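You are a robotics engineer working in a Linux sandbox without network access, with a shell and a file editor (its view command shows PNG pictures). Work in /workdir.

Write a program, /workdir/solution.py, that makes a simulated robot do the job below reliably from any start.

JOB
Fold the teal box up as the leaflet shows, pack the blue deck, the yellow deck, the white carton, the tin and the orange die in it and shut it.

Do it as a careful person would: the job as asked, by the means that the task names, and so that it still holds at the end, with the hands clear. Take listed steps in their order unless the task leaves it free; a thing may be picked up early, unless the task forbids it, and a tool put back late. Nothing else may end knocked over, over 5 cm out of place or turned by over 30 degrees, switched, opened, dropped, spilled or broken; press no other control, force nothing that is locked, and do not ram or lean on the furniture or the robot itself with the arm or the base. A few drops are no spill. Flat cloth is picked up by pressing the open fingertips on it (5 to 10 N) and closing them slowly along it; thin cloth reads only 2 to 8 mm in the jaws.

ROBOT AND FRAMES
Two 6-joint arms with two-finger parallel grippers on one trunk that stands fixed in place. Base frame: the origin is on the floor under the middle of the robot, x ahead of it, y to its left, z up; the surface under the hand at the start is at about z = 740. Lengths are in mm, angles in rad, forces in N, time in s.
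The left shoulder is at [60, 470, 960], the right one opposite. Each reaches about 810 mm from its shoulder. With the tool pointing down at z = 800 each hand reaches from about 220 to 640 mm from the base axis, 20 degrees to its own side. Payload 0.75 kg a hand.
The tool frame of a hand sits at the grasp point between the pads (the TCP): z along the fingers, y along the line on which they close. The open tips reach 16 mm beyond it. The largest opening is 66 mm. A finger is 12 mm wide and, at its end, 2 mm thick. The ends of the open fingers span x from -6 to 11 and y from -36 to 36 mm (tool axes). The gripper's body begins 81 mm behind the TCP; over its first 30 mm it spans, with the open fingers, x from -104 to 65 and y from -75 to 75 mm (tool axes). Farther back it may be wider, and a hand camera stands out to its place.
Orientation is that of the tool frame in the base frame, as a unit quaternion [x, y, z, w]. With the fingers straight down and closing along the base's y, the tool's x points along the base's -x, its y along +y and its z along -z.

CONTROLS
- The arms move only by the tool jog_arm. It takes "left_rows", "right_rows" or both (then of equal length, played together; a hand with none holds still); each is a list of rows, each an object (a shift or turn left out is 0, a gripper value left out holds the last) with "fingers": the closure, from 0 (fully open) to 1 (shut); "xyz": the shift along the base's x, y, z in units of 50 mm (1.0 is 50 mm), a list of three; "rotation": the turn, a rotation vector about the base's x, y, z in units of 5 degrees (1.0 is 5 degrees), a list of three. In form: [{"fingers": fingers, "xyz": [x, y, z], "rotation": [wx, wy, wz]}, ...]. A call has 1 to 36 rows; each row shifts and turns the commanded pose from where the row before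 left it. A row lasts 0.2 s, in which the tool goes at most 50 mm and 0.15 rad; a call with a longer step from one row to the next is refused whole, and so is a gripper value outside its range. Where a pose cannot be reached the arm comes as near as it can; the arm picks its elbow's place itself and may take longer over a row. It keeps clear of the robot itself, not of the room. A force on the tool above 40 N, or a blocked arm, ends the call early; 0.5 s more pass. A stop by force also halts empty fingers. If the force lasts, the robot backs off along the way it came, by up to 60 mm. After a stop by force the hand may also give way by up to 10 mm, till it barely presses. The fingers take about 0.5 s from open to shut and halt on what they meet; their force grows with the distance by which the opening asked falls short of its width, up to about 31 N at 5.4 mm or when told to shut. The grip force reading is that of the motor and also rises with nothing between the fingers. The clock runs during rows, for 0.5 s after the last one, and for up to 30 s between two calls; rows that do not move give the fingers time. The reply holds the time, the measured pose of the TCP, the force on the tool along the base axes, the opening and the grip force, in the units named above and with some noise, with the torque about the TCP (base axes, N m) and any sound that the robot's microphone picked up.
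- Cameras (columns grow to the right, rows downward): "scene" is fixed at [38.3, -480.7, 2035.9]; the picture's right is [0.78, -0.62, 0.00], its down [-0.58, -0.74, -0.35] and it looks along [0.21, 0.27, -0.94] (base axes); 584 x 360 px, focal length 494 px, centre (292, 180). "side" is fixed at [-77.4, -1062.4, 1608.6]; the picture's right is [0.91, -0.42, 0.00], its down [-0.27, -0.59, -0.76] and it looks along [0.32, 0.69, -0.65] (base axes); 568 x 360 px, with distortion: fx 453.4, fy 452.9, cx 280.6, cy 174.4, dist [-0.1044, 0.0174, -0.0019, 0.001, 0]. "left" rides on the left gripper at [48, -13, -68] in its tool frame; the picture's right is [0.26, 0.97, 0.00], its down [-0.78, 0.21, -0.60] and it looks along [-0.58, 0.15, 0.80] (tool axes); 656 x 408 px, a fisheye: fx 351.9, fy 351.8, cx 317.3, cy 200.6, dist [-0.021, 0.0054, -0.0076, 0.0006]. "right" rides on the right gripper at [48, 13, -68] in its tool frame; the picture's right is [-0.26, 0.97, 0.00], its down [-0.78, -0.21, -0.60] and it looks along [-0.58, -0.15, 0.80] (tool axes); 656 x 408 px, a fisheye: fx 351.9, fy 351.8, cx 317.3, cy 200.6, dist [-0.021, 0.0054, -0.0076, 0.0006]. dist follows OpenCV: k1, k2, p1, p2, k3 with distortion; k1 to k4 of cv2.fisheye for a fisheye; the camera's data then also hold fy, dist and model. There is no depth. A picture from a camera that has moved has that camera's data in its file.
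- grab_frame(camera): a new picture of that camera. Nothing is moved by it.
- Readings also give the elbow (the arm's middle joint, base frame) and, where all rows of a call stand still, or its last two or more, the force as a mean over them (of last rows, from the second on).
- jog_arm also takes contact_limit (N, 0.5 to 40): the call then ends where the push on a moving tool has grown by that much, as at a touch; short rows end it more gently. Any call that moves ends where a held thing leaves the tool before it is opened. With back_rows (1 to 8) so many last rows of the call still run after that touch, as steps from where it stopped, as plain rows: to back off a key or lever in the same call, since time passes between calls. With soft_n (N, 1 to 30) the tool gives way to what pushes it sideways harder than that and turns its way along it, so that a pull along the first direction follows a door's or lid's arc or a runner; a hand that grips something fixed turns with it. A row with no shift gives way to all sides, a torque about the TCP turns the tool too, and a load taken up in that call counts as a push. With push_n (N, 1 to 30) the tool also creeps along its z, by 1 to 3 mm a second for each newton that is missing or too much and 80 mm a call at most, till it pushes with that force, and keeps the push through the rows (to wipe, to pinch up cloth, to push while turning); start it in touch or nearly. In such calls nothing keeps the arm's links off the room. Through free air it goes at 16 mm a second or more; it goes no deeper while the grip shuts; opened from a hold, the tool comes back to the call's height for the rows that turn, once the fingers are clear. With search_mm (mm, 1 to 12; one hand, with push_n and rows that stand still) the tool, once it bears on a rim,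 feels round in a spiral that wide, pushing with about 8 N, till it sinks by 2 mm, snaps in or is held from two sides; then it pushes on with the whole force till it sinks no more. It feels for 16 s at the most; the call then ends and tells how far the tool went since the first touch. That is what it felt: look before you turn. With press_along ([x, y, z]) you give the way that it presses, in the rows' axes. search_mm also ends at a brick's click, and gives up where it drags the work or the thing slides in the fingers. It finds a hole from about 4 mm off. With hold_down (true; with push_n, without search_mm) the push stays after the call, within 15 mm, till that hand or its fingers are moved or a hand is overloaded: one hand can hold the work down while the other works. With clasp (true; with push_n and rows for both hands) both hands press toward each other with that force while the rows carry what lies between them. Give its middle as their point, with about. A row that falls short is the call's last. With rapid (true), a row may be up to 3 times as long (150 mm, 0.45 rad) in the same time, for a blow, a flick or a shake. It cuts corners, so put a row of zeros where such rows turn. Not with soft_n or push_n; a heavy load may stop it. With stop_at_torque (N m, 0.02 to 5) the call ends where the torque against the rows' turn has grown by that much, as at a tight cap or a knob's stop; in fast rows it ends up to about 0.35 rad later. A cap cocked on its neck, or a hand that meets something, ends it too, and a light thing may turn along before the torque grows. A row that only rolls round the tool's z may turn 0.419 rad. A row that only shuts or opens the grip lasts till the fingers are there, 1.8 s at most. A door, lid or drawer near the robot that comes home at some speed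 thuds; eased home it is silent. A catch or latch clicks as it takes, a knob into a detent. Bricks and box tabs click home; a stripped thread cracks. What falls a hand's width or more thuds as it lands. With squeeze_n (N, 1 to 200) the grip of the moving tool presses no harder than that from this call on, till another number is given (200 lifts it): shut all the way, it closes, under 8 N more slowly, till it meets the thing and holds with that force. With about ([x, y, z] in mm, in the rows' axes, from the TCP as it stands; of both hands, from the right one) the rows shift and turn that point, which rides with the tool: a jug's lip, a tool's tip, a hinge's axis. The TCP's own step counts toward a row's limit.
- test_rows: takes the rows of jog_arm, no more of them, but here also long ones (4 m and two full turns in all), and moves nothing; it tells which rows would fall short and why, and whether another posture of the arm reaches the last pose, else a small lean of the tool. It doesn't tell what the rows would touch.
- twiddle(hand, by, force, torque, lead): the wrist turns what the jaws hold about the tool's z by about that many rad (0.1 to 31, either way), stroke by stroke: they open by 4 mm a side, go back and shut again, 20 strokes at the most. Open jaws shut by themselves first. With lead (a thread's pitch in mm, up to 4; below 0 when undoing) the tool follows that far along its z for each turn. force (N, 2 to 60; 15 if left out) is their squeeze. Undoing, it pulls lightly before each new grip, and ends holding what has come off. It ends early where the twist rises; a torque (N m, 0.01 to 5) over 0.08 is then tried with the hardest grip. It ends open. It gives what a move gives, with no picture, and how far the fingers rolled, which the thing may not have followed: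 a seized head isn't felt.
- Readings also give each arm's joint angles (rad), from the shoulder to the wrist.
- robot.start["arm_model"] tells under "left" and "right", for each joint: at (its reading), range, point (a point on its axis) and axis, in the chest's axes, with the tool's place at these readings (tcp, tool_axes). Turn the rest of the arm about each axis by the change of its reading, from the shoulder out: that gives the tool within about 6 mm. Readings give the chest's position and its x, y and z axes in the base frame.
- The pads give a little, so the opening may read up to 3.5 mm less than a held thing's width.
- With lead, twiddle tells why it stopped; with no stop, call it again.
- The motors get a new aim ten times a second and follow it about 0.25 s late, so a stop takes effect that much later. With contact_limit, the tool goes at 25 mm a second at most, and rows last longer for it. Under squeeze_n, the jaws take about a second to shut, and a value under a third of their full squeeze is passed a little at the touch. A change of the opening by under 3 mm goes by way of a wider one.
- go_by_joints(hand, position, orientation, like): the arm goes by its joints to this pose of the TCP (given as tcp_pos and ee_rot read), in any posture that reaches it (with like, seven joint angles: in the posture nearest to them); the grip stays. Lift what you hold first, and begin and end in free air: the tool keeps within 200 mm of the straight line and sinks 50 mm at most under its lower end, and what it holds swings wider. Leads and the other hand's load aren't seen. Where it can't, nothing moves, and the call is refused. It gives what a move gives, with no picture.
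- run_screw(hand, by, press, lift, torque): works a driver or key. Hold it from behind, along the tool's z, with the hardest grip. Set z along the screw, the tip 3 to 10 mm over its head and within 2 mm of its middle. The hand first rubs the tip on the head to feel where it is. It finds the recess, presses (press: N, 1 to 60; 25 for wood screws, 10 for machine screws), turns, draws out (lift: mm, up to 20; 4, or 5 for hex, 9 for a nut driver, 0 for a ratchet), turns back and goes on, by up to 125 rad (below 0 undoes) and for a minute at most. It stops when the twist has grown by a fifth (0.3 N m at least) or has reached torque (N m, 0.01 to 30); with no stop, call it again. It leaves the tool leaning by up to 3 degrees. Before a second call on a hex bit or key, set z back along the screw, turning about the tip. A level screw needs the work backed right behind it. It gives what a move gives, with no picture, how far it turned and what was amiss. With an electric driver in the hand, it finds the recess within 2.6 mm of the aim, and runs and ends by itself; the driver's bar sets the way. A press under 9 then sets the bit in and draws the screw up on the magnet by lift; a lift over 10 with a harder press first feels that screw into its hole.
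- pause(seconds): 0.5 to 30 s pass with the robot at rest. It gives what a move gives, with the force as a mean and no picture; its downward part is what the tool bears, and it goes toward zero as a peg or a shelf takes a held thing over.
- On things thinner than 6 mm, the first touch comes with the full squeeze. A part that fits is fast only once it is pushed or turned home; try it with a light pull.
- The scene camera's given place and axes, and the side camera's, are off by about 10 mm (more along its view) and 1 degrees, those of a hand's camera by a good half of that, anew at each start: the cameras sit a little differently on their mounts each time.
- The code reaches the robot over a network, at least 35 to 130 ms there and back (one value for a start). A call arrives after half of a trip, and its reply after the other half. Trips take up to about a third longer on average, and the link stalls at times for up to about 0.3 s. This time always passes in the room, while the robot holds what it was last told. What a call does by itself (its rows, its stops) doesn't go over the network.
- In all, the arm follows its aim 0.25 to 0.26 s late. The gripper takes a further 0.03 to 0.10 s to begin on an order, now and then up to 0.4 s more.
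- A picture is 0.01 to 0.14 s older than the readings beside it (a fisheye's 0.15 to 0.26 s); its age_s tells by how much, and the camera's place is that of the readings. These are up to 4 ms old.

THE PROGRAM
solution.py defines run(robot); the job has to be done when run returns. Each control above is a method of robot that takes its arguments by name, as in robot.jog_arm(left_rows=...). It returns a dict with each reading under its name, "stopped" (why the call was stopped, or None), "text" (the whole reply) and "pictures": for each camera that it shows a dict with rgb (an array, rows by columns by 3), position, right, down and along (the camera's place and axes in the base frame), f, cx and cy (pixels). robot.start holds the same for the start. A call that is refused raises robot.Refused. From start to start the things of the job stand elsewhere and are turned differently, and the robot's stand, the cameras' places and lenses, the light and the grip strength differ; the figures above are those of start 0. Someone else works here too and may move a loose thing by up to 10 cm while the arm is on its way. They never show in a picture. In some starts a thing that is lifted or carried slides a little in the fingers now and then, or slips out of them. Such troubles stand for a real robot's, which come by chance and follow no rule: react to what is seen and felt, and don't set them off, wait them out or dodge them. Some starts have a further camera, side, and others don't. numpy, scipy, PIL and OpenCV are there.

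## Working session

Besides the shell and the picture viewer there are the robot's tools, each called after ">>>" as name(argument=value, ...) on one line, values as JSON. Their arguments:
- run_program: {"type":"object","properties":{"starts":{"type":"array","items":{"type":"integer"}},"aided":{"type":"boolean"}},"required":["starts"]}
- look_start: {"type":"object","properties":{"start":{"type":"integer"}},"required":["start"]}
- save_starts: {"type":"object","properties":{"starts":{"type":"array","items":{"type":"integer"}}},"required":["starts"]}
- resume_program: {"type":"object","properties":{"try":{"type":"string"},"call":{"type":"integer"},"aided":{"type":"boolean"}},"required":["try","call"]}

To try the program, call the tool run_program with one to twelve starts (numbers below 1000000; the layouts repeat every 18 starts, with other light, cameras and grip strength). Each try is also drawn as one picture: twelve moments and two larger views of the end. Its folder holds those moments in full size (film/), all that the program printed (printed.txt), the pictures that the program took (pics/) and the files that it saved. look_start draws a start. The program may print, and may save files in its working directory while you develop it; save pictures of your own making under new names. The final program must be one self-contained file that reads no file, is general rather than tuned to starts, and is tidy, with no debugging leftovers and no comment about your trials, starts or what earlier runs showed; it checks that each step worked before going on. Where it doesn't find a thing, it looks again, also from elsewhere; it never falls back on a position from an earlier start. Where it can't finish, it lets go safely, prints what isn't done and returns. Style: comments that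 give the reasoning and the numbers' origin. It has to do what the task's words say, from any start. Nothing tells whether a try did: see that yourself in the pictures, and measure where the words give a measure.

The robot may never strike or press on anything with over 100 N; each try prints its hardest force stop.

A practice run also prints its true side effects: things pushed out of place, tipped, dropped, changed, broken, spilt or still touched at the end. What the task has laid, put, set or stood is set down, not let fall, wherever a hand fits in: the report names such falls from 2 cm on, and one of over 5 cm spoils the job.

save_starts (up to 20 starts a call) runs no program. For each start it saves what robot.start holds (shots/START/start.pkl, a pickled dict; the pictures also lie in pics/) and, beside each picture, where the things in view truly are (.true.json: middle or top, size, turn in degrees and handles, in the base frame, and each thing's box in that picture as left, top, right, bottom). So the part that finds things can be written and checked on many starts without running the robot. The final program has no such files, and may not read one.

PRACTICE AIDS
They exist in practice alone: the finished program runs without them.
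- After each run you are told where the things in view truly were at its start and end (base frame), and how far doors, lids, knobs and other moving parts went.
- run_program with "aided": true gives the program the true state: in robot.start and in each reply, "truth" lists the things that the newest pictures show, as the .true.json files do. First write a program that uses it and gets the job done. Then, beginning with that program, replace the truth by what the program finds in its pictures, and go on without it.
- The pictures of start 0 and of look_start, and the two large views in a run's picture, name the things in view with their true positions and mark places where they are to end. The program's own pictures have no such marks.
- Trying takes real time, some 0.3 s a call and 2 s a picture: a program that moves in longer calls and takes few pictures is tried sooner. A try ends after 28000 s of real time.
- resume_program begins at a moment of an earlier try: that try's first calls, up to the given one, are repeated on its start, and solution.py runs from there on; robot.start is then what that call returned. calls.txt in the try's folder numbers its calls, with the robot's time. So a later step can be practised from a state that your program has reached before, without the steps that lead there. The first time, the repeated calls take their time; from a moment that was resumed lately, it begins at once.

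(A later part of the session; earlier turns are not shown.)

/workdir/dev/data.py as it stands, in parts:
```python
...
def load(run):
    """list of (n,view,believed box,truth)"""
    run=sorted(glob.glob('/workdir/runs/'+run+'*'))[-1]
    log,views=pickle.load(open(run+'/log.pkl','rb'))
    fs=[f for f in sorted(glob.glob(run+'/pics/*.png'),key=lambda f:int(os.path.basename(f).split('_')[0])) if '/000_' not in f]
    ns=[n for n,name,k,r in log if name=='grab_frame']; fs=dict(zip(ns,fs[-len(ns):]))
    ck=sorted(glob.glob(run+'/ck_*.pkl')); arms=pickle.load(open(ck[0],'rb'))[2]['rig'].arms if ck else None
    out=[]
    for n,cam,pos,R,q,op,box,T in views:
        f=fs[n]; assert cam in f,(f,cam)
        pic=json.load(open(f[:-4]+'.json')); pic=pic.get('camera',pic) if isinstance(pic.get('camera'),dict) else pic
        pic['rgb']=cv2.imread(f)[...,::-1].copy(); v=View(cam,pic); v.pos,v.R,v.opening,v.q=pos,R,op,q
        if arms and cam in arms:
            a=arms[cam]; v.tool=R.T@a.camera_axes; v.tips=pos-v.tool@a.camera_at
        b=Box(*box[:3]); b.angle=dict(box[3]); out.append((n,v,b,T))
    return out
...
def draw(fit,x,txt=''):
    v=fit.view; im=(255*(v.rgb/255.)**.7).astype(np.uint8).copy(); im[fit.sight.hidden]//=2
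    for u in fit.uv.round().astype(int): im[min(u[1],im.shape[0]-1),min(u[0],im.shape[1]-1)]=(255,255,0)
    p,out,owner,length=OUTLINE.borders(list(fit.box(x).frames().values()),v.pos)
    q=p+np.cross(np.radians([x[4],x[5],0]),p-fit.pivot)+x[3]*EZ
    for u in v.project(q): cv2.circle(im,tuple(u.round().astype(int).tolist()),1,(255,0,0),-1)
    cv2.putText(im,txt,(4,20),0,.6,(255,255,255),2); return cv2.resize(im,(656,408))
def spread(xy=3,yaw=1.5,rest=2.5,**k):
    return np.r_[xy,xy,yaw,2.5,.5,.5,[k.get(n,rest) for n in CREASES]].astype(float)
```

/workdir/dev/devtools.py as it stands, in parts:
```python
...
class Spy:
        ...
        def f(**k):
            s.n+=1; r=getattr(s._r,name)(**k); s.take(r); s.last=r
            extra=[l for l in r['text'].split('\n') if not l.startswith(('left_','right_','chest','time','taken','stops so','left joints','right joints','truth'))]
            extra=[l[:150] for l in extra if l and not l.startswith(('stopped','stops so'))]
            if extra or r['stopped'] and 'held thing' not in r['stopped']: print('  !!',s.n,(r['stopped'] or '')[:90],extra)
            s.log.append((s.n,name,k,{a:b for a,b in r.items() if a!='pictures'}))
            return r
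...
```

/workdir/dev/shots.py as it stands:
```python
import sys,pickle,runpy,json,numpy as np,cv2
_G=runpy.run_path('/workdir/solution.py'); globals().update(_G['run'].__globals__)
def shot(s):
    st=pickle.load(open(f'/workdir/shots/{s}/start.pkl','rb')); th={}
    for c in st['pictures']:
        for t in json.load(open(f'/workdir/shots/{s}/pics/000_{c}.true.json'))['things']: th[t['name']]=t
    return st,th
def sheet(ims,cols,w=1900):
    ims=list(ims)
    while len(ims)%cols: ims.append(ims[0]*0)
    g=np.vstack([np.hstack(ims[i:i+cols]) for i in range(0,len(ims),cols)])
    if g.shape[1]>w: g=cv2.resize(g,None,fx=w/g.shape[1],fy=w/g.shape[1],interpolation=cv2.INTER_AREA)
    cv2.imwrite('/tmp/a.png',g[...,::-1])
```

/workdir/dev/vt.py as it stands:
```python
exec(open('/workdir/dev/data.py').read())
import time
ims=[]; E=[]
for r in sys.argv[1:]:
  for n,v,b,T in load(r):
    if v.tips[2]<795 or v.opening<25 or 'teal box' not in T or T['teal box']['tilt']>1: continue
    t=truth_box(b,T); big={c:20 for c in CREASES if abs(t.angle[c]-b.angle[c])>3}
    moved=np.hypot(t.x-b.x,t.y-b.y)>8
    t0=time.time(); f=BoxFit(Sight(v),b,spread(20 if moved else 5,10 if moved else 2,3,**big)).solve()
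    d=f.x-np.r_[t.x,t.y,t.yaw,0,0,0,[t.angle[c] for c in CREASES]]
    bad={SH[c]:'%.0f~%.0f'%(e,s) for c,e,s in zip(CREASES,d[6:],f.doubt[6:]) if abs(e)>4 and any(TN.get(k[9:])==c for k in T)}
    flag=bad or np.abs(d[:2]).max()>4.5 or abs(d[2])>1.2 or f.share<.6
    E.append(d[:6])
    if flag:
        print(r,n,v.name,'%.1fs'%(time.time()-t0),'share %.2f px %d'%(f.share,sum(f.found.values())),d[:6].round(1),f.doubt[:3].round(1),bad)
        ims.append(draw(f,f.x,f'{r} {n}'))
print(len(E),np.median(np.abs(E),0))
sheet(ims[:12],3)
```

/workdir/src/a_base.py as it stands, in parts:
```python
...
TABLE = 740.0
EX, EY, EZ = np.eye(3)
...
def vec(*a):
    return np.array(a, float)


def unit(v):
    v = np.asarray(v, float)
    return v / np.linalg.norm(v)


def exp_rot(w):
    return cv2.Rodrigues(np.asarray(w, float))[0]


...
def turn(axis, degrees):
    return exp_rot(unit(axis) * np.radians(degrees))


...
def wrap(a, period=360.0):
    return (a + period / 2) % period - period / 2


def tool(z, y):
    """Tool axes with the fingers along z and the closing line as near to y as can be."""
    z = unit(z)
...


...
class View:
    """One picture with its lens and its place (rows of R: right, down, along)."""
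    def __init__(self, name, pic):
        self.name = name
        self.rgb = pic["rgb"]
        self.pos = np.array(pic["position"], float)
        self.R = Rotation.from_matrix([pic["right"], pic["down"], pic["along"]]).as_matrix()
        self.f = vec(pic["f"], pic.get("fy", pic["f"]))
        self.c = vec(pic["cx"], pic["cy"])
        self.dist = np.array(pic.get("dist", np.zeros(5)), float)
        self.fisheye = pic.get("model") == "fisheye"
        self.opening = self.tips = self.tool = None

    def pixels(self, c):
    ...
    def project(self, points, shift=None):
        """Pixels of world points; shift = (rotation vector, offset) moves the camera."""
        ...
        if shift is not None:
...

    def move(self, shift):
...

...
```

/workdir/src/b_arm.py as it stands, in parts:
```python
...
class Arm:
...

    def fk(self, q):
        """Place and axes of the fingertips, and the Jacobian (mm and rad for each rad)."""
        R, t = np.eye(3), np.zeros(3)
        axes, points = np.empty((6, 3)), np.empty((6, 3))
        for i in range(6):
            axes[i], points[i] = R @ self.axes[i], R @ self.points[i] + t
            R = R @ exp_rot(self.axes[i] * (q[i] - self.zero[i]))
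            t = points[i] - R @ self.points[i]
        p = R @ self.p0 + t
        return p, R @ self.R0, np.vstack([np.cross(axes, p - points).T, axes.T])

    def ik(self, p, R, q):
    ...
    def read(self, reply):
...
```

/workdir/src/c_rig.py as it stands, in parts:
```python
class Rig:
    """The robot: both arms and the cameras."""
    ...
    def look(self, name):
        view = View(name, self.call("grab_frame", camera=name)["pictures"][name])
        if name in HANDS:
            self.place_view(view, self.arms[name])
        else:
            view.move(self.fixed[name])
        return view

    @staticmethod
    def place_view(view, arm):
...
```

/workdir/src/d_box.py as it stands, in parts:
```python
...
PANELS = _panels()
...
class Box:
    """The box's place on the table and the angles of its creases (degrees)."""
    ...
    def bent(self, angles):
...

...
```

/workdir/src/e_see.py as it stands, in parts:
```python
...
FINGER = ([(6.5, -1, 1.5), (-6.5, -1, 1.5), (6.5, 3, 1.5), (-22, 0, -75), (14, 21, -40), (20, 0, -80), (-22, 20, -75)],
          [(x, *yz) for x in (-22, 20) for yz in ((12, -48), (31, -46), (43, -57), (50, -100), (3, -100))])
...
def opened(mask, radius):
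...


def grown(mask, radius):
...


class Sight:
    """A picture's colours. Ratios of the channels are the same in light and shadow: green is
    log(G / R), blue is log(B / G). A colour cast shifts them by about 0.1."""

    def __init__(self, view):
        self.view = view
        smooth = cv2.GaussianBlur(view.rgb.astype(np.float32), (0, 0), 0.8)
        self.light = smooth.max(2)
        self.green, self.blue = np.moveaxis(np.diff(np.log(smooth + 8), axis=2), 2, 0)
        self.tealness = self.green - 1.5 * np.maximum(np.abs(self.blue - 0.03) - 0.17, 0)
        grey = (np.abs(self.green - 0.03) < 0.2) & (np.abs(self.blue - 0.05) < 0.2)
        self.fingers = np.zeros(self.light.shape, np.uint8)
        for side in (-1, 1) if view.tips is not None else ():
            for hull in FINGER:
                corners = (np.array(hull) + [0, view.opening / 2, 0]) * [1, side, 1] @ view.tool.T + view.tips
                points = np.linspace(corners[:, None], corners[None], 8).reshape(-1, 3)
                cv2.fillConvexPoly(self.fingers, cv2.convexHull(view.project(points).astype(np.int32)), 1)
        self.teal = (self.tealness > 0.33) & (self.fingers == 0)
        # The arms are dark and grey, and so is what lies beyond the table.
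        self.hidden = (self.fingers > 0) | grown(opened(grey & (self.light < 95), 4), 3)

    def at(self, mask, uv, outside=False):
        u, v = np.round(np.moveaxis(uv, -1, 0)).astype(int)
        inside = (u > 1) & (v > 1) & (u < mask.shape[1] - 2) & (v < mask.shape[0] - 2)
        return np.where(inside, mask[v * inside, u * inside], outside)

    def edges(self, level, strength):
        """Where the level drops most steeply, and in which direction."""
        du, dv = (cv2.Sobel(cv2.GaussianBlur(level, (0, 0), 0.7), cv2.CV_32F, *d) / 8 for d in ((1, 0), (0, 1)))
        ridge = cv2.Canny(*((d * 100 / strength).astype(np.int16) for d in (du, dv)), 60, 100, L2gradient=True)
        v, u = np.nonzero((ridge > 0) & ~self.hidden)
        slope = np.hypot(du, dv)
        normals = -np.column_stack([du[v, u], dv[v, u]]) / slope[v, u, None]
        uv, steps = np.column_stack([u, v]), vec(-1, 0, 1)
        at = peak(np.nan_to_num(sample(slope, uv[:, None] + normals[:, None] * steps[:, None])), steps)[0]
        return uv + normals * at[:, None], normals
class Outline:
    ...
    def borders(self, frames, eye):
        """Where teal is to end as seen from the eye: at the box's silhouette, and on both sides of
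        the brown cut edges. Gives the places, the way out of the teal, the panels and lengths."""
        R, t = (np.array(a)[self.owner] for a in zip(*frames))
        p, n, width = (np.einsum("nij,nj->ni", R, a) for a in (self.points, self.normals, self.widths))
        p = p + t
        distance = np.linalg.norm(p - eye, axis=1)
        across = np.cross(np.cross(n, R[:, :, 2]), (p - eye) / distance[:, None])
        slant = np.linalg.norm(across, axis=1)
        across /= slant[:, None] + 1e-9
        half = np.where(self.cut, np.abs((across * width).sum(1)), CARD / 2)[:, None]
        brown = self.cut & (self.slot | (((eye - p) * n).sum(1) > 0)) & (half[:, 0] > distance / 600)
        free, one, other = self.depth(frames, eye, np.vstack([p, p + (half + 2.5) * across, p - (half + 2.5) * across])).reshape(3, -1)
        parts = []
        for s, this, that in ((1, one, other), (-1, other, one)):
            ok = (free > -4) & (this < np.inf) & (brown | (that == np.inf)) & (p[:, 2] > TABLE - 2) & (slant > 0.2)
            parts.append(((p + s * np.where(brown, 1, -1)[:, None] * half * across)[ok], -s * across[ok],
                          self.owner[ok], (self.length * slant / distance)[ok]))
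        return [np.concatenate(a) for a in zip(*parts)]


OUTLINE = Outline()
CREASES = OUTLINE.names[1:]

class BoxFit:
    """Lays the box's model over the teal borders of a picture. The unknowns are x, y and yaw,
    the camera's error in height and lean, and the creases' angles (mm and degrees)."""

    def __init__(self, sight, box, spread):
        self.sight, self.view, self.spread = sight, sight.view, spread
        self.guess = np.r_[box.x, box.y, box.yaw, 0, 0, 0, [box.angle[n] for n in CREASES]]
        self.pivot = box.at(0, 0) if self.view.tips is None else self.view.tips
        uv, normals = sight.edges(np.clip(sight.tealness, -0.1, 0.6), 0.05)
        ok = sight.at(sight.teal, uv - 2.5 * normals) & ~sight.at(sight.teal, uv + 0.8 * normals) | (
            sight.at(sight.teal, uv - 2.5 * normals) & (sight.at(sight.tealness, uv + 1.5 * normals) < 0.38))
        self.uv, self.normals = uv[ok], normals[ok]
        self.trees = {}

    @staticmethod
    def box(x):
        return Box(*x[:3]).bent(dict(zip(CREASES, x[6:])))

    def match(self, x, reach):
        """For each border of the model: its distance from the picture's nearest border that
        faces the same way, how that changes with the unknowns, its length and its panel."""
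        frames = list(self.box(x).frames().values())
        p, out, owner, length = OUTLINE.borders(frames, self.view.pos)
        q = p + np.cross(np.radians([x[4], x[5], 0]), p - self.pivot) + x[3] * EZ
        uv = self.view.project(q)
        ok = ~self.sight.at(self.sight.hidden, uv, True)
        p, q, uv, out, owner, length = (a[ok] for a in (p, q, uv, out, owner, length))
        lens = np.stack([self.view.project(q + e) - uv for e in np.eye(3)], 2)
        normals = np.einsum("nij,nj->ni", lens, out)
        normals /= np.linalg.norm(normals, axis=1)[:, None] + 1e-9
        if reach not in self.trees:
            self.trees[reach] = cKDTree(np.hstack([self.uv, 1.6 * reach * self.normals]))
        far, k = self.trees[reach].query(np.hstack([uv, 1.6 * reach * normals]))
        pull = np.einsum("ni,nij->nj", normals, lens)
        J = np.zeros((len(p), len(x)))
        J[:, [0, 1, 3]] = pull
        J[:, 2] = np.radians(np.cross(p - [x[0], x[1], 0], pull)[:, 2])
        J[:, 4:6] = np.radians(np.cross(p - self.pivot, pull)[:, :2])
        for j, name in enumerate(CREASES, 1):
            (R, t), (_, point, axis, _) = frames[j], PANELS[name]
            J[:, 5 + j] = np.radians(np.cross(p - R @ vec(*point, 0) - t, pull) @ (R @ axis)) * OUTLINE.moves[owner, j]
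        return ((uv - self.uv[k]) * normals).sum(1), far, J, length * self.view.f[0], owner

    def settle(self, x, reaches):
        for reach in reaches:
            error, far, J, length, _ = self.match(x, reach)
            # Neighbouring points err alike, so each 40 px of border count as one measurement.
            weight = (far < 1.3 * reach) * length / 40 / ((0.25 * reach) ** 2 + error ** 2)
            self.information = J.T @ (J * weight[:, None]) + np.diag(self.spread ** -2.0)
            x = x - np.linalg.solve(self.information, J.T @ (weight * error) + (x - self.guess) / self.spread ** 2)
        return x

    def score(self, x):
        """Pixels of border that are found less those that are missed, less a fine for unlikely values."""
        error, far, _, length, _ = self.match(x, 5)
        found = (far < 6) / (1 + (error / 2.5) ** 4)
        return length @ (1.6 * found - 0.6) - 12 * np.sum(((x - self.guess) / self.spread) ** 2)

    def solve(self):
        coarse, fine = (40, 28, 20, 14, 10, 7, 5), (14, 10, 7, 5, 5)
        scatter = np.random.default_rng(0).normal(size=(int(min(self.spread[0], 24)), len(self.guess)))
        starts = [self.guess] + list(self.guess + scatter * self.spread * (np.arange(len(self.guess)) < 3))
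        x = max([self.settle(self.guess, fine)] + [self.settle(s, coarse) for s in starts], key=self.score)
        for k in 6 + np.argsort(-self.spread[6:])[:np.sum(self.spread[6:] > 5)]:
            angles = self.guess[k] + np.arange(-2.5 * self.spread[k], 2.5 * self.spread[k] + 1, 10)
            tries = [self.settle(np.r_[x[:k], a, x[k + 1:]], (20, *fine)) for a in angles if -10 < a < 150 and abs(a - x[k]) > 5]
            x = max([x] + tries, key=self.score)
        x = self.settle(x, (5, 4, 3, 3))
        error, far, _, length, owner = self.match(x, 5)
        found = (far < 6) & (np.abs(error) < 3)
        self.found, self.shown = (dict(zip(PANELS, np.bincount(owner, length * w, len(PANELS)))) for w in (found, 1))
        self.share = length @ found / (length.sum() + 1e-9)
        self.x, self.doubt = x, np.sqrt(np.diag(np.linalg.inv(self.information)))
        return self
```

View /tmp/a.png

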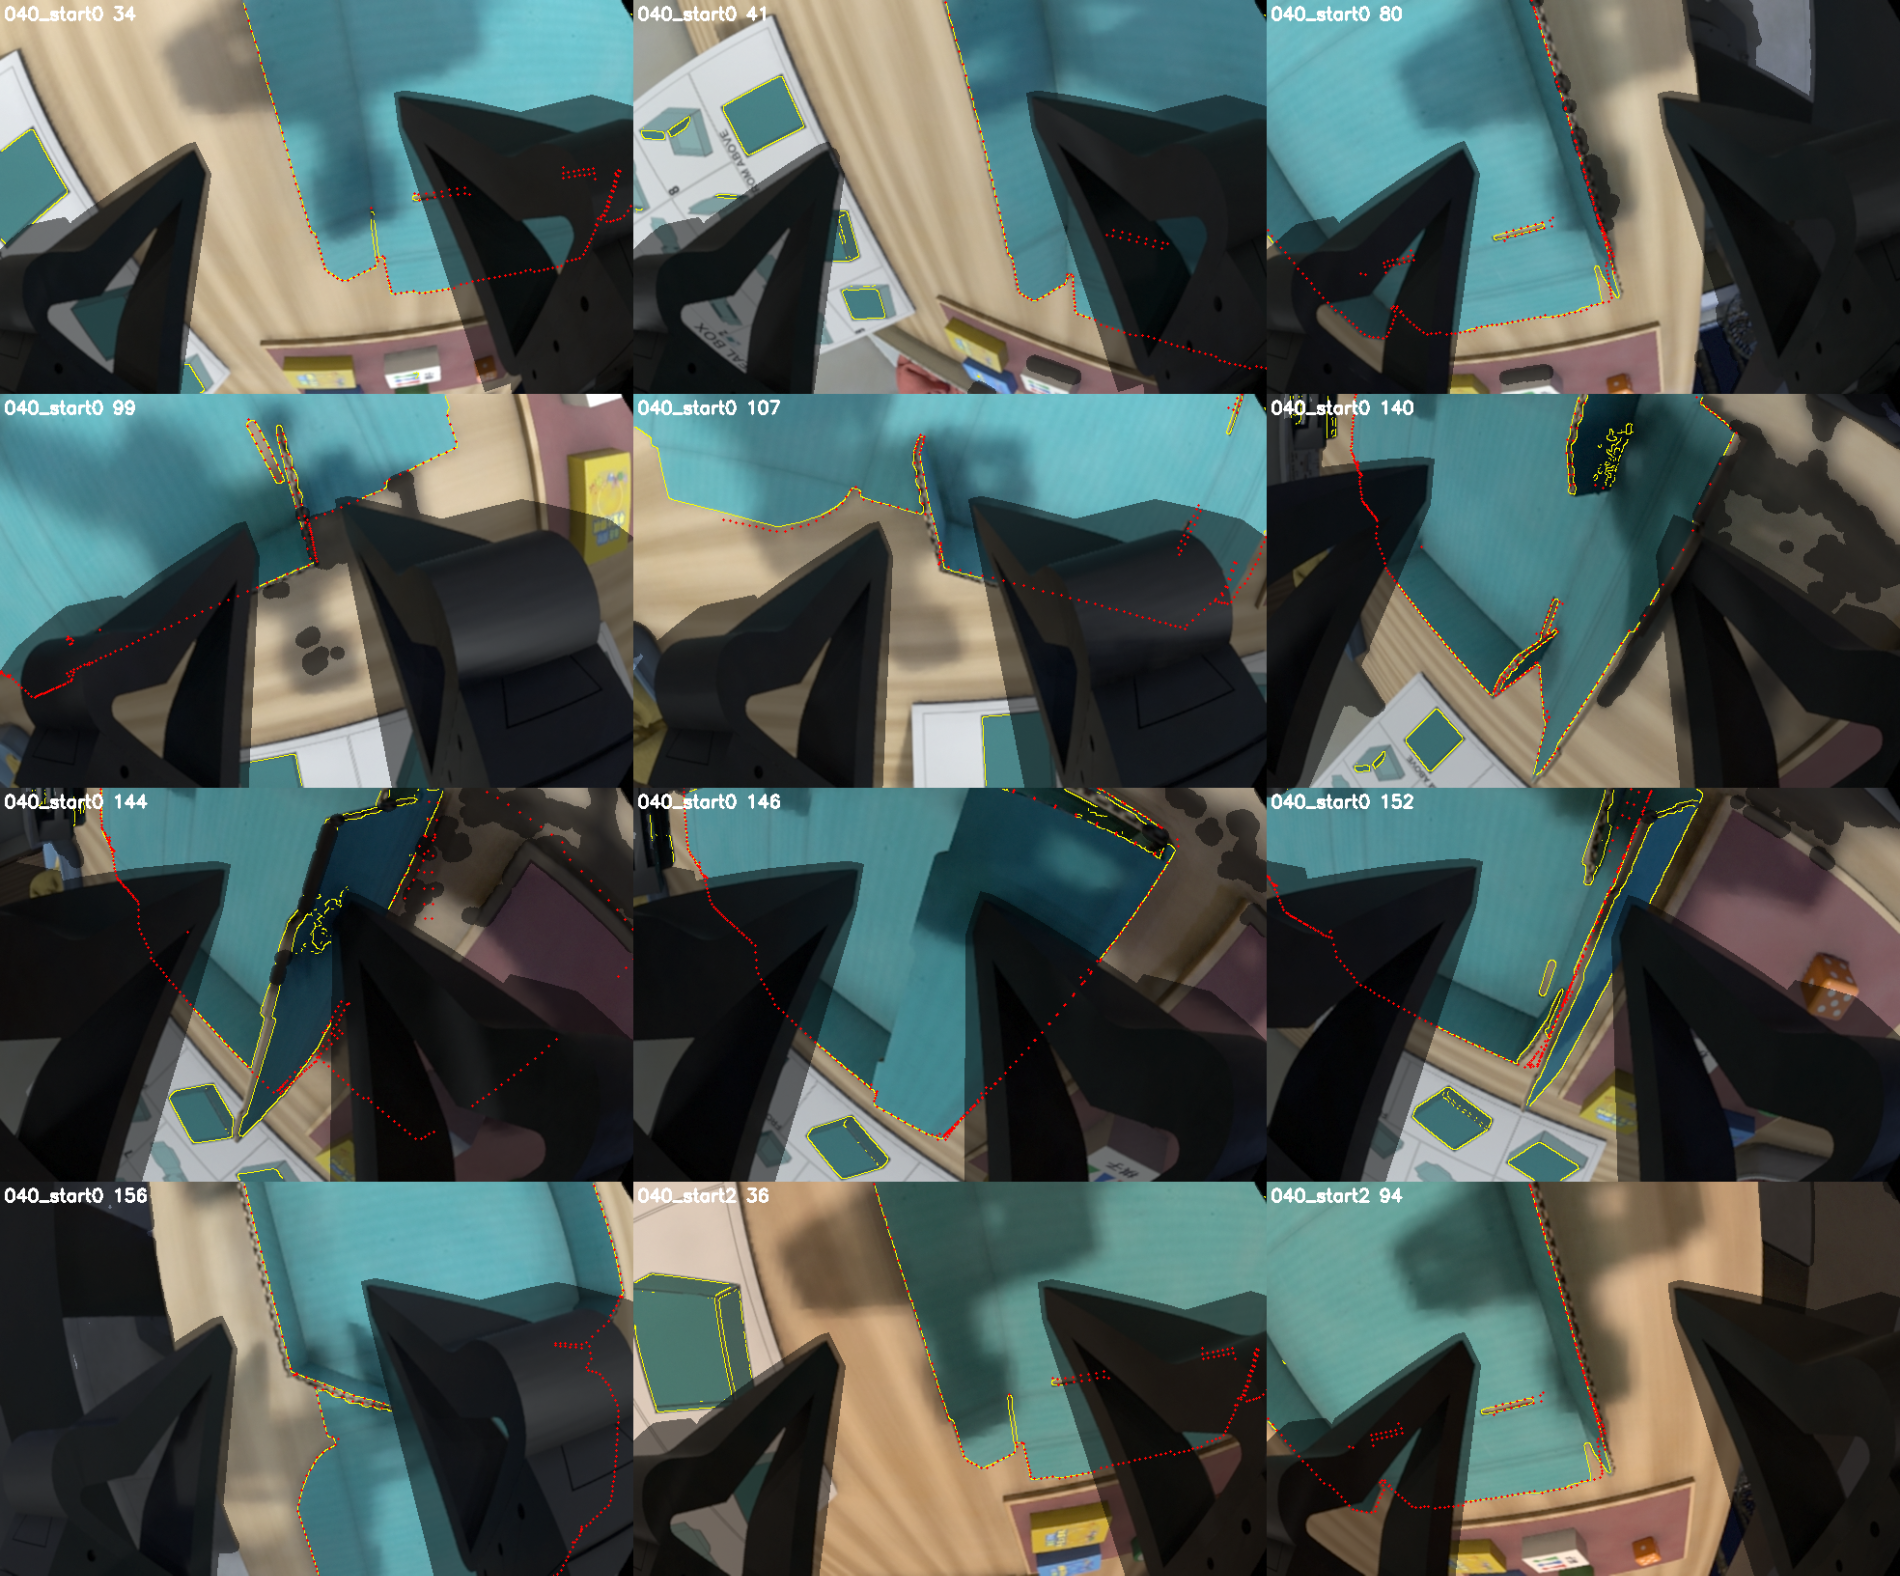

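```bash
cd /workdir; python3 - <<'E'
s=open('src/e_see.py').read()
a=s.index('class Sight:'); b=s.index('    def at(self, mask')
s=s[:a]+'''class Sight:
    """A picture's colours. Ratios of the channels are the same in light and shadow: green is
    log(G / R), blue is log(B / G). A colour cast shifts them by about 0.1."""

    def __init__(self, view):
        self.view = view
        smooth = cv2.GaussianBlur(view.rgb.astype(np.float32), (0, 0), 0.8)
        self.light = smooth.max(2)
        self.green, self.blue = np.moveaxis(np.diff(np.log(smooth + 8), axis=2), 2, 0)
        too_blue, too_yellow = self.blue - 0.45 * np.maximum(self.green, 0.3) - 0.08, -0.17 - self.blue
        self.tealness = self.green - 2 * np.maximum(np.maximum(too_blue, too_yellow), 0)
        robot = np.zeros(self.light.shape, np.uint8)
        for side in (-1, 1) if view.tips is not None else ():
            for hull in FINGER:
                corners = (np.array(hull) + [0, view.opening / 2, 0]) * [1, side, 1] @ view.tool.T + view.tips
                points = np.linspace(corners[:, None], corners[None], 8).reshape(-1, 3)
                cv2.fillConvexPoly(robot, cv2.convexHull(view.project(points).astype(np.int32)), 1)
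        arms = np.zeros_like(robot)
        for centre, radius in view.balls:
            d = centre - view.pos
            if unit(d) @ view.R[2] > 0.2:
                cv2.circle(arms, view.project(centre)[0].astype(int).tolist(), int(1.15 * view.f[0] * radius / np.linalg.norm(d)), 1, -1)
        # The arms are grey: what is coloured shows between their parts.
        grey = (np.abs(self.green) < 0.3) & (np.abs(self.blue - 0.08) < 0.25)
        self.hidden = (robot > 0) | (arms > 0) & grown(opened(grey, 1), 3)
        self.teal = (self.tealness > 0.33) & ~self.hidden

'''+s[b:]
s=s.replace(" & (p[:, 2] > TABLE - 2)","")
a=s.index('class BoxFit:')
s=s[:a]+'''class BoxFit:
    """Lays the box's model over the teal borders of a picture. The unknowns are x, y and yaw, the
    hand's error in height and lean, and the creases' angles (mm and degrees)."""

    def __init__(self, sight, box, spread):
        self.sight, self.view, self.spread = sight, sight.view, spread
        self.guess = np.r_[box.x, box.y, box.yaw, 0, 0, 0, [box.angle[n] for n in CREASES]]
        self.pivot = box.at(0, 0) if self.view.tips is None else self.view.tips
        uv, normals = sight.edges(np.clip(sight.tealness, -0.1, 0.6), 0.05)
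        ok = sight.at(sight.teal, uv - 2.5 * normals) & (sight.at(sight.tealness, uv + 1.5 * normals) < 0.38)
        self.uv, self.normals = uv[ok], normals[ok]
        self.trees = {}

    @staticmethod
    def box(x):
        return Box(*x[:3]).bent(dict(zip(CREASES, x[6:])))

    def borders(self, x):
        """The model's borders that are in view: their pixels, their normals in the picture, their
        lengths in pixels, their panels, and how far each unknown moves them along the normal."""
        frames, lean = list(self.box(x).frames().values()), exp_rot(np.radians([x[4], x[5], 0]))
        p, out, owner, length = OUTLINE.borders(frames, (self.view.pos - self.pivot) @ lean + self.pivot - x[3] * EZ)
        q = (p + x[3] * EZ - self.pivot) @ lean.T + self.pivot
        uv = self.view.project(q)
        ok = ~self.sight.at(self.sight.hidden, uv, True)
        p, q, uv, out, owner, length = (a[ok] for a in (p, q, uv, out, owner, length))
        lens = np.stack([self.view.project(q + e) - uv for e in lean.T], 2)
        normals = np.einsum("nij,nj->ni", lens, out)
        normals /= np.linalg.norm(normals, axis=1)[:, None] + 1e-9
        pull = np.einsum("ni,nij->nj", normals, lens)
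        J = np.zeros((len(p), len(x)))
        J[:, [0, 1, 3]] = pull
        J[:, 2] = np.radians(np.cross(p - [x[0], x[1], 0], pull)[:, 2])
        J[:, 4:6] = np.radians(np.cross(p - self.pivot, pull)[:, :2])
        for j, name in enumerate(CREASES, 1):
            (R, t), (_, point, axis, _) = frames[j], PANELS[name]
            J[:, 5 + j] = np.radians(np.cross(p - R @ vec(*point, 0) - t, pull) @ (R @ axis)) * OUTLINE.moves[owner, j]
        return uv, normals, length * self.view.f[0], owner, J

    def match(self, uv, normals, reach):
        """How far each border lies beyond the picture's nearest one that faces the same way."""
        if reach not in self.trees:
            self.trees[reach] = cKDTree(np.hstack([self.uv, 1.6 * reach * self.normals]))
        far, k = self.trees[reach].query(np.hstack([uv, 1.6 * reach * normals]))
        return ((uv - self.uv[k]) * normals).sum(1), far < 1.3 * reach

    def settle(self, x, reaches):
        for reach in reaches:
            uv, normals, length, _, J = self.borders(x)
            error, near = self.match(uv, normals, reach)
            # Neighbouring points err alike, so each 40 px of border count as one measurement.
            weight = near * length / 40 / ((0.25 * reach) ** 2 + error ** 2)
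            self.information = J.T @ (J * weight[:, None]) + np.diag(self.spread ** -2.0)
            x = x - np.linalg.solve(self.information, J.T @ (weight * error) + (x - self.guess) / self.spread ** 2)
        return x

    def score(self, x):
        """The picture's borders that the model explains, less the model's that the picture lacks
        (both in pixels), less a fine for unlikely values."""
        uv, normals, length, _, _ = self.borders(x)
        if not len(uv):
            return -np.inf
        error, near = self.match(uv, normals, 5)
        far, k = cKDTree(np.hstack([uv, 20 * normals])).query(np.hstack([self.uv, 20 * self.normals]))
        off = ((self.uv - uv[k]) * normals[k]).sum(1)
        explained = (far < length[k] / 2 + 9) / (1 + (off / 2) ** 4)
        return explained.sum() - 0.5 * length @ (1 - near / (1 + (error / 3) ** 4)) - 6 * np.sum(((x - self.guess) / self.spread) ** 2)

    def solve(self, hints=()):
        self.x, self.share, self.found = self.guess, 0.0, 0.0
        if len(self.uv) < 100:
            return self
        coarse, fine = (40, 28, 20, 14, 10, 7, 5), (14, 10, 7, 5, 5)
        scatter = np.random.default_rng(0).normal(size=(int(min(self.spread[0], 20)), len(self.guess)))
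        starts = [self.guess, *(self.guess + scatter * self.spread * (np.arange(len(self.guess)) < 3))]
        starts += [np.r_[hint, self.guess[3:]] for hint in hints]
        x = max([self.settle(self.guess, fine)] + [self.settle(s, coarse) for s in starts], key=self.score)
        for k in 6 + np.argsort(-self.spread[6:])[:np.sum(self.spread[6:] > 5)]:
            angles = self.guess[k] + np.arange(-2.5 * self.spread[k], 2.5 * self.spread[k] + 1, 9)
            # A wrong angle may have drawn the whole box aside, so each is tried from the guess too.
            tries = [self.settle(np.r_[base[:k], a, base[k + 1:]], (20, *fine))
                     for a in angles if -5 < a < 150 for base in (x, self.guess)]
            x = max([x] + tries, key=self.score)
        self.x = self.settle(x, (5, 4, 3, 3))
        self.doubt = np.sqrt(np.diag(np.linalg.inv(self.information)))
        uv, normals, length, _, _ = self.borders(self.x)
        error, near = self.match(uv, normals, 5)
        self.found = length @ (near & (np.abs(error) < 3))
        self.share = self.found / (length.sum() + 1e-9)
        return self


class Plan:
    """A picture drawn onto a level plane, in square cells."""

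    def __init__(self, sight, low, high, cell, z=TABLE):
        self.sight, self.low, self.cell, self.z = sight, vec(*low), cell, z
        x, y = np.mgrid[low[0]:high[0]:cell, low[1]:high[1]:cell]
        self.uv = sight.view.project(np.column_stack([x.ravel(), y.ravel(), np.full(x.size, z)])).reshape(*x.shape, 2)
        self.known = ~sight.at(sight.hidden, self.uv, True)

    def of(self, image):
        return (self.sight.at(image, self.uv) * self.known).astype(np.float32)

    def stencil(self, shapes, centre, size):
        """The cells that these convex shapes cover as the camera sees them."""
        eye, mask = self.sight.view.pos, np.zeros((2 * size + 1,) * 2, np.uint8)
        for corners in shapes:
            flat = eye + (corners - eye) * ((self.z - eye[2]) / np.minimum(corners[:, 2:] - eye[2], -20))
            cells = (flat[:, :2] - centre) / self.cell + size
            cv2.fillConvexPoly(mask, cv2.convexHull((16 * cells[:, ::-1]).astype(np.int32)), 1, shift=4)
        return mask

    def search(self, evidence, centre, radius, shapes, yaws, band):
        """The place and yaw at which shapes(yaw), drawn about the centre, cover the most evidence
        and have the least in a band round them. Also gives the share of the best that could be."""
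        size, best = int((radius + band) / self.cell), (-np.inf,)
        padded = np.pad(evidence, size)
        for yaw in yaws:
            inside = self.stencil(shapes(yaw), centre, size)
            weights = 1.7 * inside.astype(np.float32) - 0.7 * grown(inside, int(band / self.cell))
            scores = cv2.matchTemplate(padded, weights.astype(np.float32), cv2.TM_CCORR)
            cell = np.unravel_index(scores.argmax(), scores.shape)
            best = max(best, (scores.max(), scores.max() / (weights.clip(0).sum() - weights.clip(None, 0).sum()), *(self.low + self.cell * vec(*cell)), yaw))
        return vec(*best[2:]), best[1]


WORKSPACE = (150, -720), (760, 560)


def search_box(sight, box, yaws, area=WORKSPACE):
    """Where the box with its present folds best covers what is teal."""
    plan = Plan(sight, *area, 4)

    def shapes(yaw):
        frames = Box(box.x, box.y, yaw).bent(box.angle).frames()
        return [np.pad(PANELS[name][3], ((0, 0), (0, 1))) @ R.T + t for name, (R, t) in frames.items()]
    return plan.search(plan.of(2.0 * sight.teal - 1), vec(box.x, box.y), 340, shapes, yaws, 20)


def block(centre, size, yaw, foot):
    """The corners of an upright block."""
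    corners = np.mgrid[-0.5:1, -0.5:1, 0:2].reshape(3, -1).T * size
    return corners @ turn(EZ, yaw).T + vec(*centre, foot)


def maroon(sight):
    return (sight.green < -0.22) & (sight.green > -0.58) & (sight.blue - 0.6 * sight.green > 0.03)


BOARD = vec(300, 200, 9)


def search_board(sight):
    plan, middle = Plan(sight, *WORKSPACE, 4, TABLE + BOARD[2]), vec(400, 150)
    return plan.search(plan.of(1.5 * maroon(sight) - 0.5), middle, 185,
                       lambda yaw: [block(middle, BOARD, yaw, TABLE)], range(0, 180, 2), 20)


def table_edge(sight):
    """The x at which, seen from the robot, the grey floor gives way to the wood."""
    plan = Plan(sight, (150, -480), (360, 300), 4)
    wood = plan.of((sight.blue < -0.14) | sight.teal | maroon(sight)).sum(1) / (plan.known.sum(1) + 1)
    return 150 + 4 * np.argmin(np.cumsum(wood - 0.5))
'''
open('src/e_see.py','w').write(s)
s=open('src/a_base.py').read()
s=s.replace("self.opening = self.tips = self.tool = None\n","self.opening = self.tips = self.tool = None     # of the hand that carries the camera\n        self.balls = []                                 # round the arms that may be in the way\n")
open('src/a_base.py','w').write(s)
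s=open('src/b_arm.py').read()
s=s.replace('''    def fk(self, q):
        """Place and axes of the fingertips, and the Jacobian (mm and rad for each rad)."""
''','''    def chain(self, q):
        """Place and axes of the fingertips, and each joint's place and axis."""
''')
s=s.replace('''        p = R @ self.p0 + t
        return p, R @ self.R0, np.vstack([np.cross(axes, p - points).T, axes.T])
''','''        return R @ self.p0 + t, R @ self.R0, points, axes

    def fk(self, q):
        """Place and axes of the fingertips, and the Jacobian (mm and rad for each rad)."""
        p, R, points, axes = self.chain(q)
        return p, R, np.vstack([np.cross(axes, p - points).T, axes.T])

    def balls(self):
        """Centres and radii of balls that hold the arm."""
        p, R, points, _ = self.chain(self.true_q)
        hand = [((0, s * (self.opening / 2 + d / 4), -d), 9 + d / 3) for s in (1, -1) for d in (0, 10, 25, 45, 70)]
        hand += [((x, y, -112), 38) for x, y in ((-80, 0), (-40, 0), (0, 0), (45, 0), (0, 50), (0, -50))]
        links = np.linspace([points[1], points[2], p - 216 * R[:, 2]], [points[2], p - 216 * R[:, 2], p - 130 * R[:, 2]], 9)
        return [(p + R @ c, r) for c, r in hand] + [(c, 65) for c in links.reshape(-1, 3)]
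''')
open('src/b_arm.py','w').write(s)
s=open('src/c_rig.py').read()
s=s.replace('''            view.move(self.fixed[name])
        return view
''','''            view.move(self.fixed[name])
        view.balls = [ball for hand, arm in self.arms.items() if hand != name for ball in arm.balls()]
        return view
''')
open('src/c_rig.py','w').write(s)
s=open('dev/data.py').read()
s=s.replace('''        b=Box(*box[:3])''','''        if arms:
            r=[l[3] for l in log if l[0]==n][0]
            for h,a in arms.items():
                if h!=cam: a.read(r); v.balls+=a.balls()
        b=Box(*box[:3])''')
a=s.index('    p,out,owner,length=OUTLINE'); b=s.index('    cv2.putText(im,txt')
s=s[:a]+'''    for u in fit.borders(x)[0]: cv2.circle(im,tuple(u.round().astype(int).tolist()),1,(255,0,0),-1)
'''+s[b:]
s+='''
def spread2(b,xy,yaw,**k):
    return np.r_[xy,xy,yaw,2.5,.5,.5,[k.get(n,.3 if abs(b.angle[n])<1.5 else 3) for n in CREASES]].astype(float)
'''
open('dev/data.py','w').write(s)
s=open('dev/vt.py').read()
s=s.replace("spread(20 if moved else 5,10 if moved else 2,3,**big)","spread2(b,20 if moved else 5,10 if moved else 2,**big)").replace("sum(f.found.values())","f.found")
s=s.replace("    moved=","    for c in big:\n        if abs(t.angle[c]-b.angle[c])>30: b.angle[c]=t.angle[c]+np.clip(b.angle[c]-t.angle[c],-20,20)\n    moved=")
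s=s.replace("np.abs(d[:2]).max()>4.5","np.abs(d[:2]).max()>6").replace("abs(e)>4","abs(e)>6")
open('dev/vt.py','w').write(s)
E
./build.sh exp/e19.py; python3 dev/vt.py 040_start0 040_start2 040_start7 040_start9 > /tmp/o1 & cd /workdir; sleep 1; python3 - <<'E'
exec(open('/workdir/dev/shots.py').read())
import time
for s in range(18):
    st,th=shot(s); rig=Rig(type('R',(),{'start':st})); v=View('scene',st['pictures']['scene']); v.balls=[b for a in rig.arms.values() for b in a.balls()]
    t0=time.time(); S=Sight(v); t=th['teal box']
    p,sc=search_box(S,Box(400,-150,0),range(-90,90,4)); p2,sc2=search_box(S,Box(400,-150,0),range(90,270,4))
    q,sb=search_board(S); bt=th.get('red parts board')
    print(s,(p-[*t['centre'][:2],wrap(t['yaw']-180)]).round(),'%.2f %.2f'%(sc,sc2),'board',q,'%.2f'%sb,bt and (q[:2]-bt['centre'][:2]).round(),'edge',table_edge(S),'%.1fs'%(time.time()-t0))
E
wait; cat /tmp/o1
```

```text
0 [26.  7. -2.] 0.65 0.62 board [458. 104.   0.] 0.32 [25.  2.] edge 254 0.3s
1 [-22.  28.  -2.] 0.61 0.59 board [350. 196.  90.] 0.30 [-22.  32.] edge 206 0.3s
2 [11. -4. -3.] 0.51 0.46 board [410. 108. 178.] 0.33 [22.  4.] edge 194 0.3s
3 [-10.  10.  -1.] 0.74 0.71 board [394.  72.  98.] 0.25 [ -2. -86.] edge 226 0.3s
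4 [ 10. -27.  -4.] 0.72 0.67 board [510. 236. 178.] 0.26 [ 12. -22.] edge 294 0.3s
5 [10. -2.  0.] 0.72 0.66 board [418.  64.  92.] 0.31 [ 2. 19.] edge 238 0.3s
6 [14.  5.  1.] 0.57 0.54 board [386. 200.   2.] 0.41 None edge 194 0.3s
7 [-5. -5. -1.] 0.63 0.57 board [406. 160.   2.] 0.36 [-5.  7.] edge 178 0.3s
8 [ 6. 19. -1.] 0.62 0.58 board [434. 184.   2.] 0.35 None edge 234 0.3s
9 [ 35. -17.   0.] 0.74 0.65 board [438. 136.   0.] 0.32 [ 40. -22.] edge 222 0.3s
10 [-40.   6.  -2.] 0.62 0.56 board [450. 172. 178.] 0.34 [-48.  14.] edge 246 0.3s
11 [ -3. -15.   0.] 0.64 0.59 board [390. 136.   4.] 0.34 [  0. -15.] edge 182 0.3s
12 [18.  7. -2.] 0.58 0.55 board [406. 192.   6.] 0.30 [19. -7.] edge 194 0.3s
13 [ 8. -1.  1.] 0.62 0.59 board [410. 148. 176.] 0.32 [10. -3.] edge 194 0.3s
14 [ 9. 21.  0.] 0.47 0.40 board [406. 280. 178.] 0.41 None edge 190 0.3s
15 [ 1. 13.  1.] 0.75 0.71 board [714. 384. 176.] 0.30 [363. 192.] edge 190 0.3s
16 [10. 18.  2.] 0.60 0.56 board [514. 124. 176.] 0.37 None edge 298 0.3s
17 [8. 7. 2.] 0.71 0.67 board [398. 172.   2.] 0.35 None edge 190 0.3sTraceback (most recent call last):
  File "/workdir/dev/vt.py", line 5, in <module>
    for n,v,b,T in load(r):
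                   ~~~~^^^
  File "<string>", line 20, in load
  File "/workdir/solution.py", line 222, in read
    self.read_R = Rotation.from_quat(reply[n + "_ee_rot"]).as_matrix()
                                     ~~~~~^^^^^^^^^^^^^^^
KeyError: 'left_ee_rot'
```

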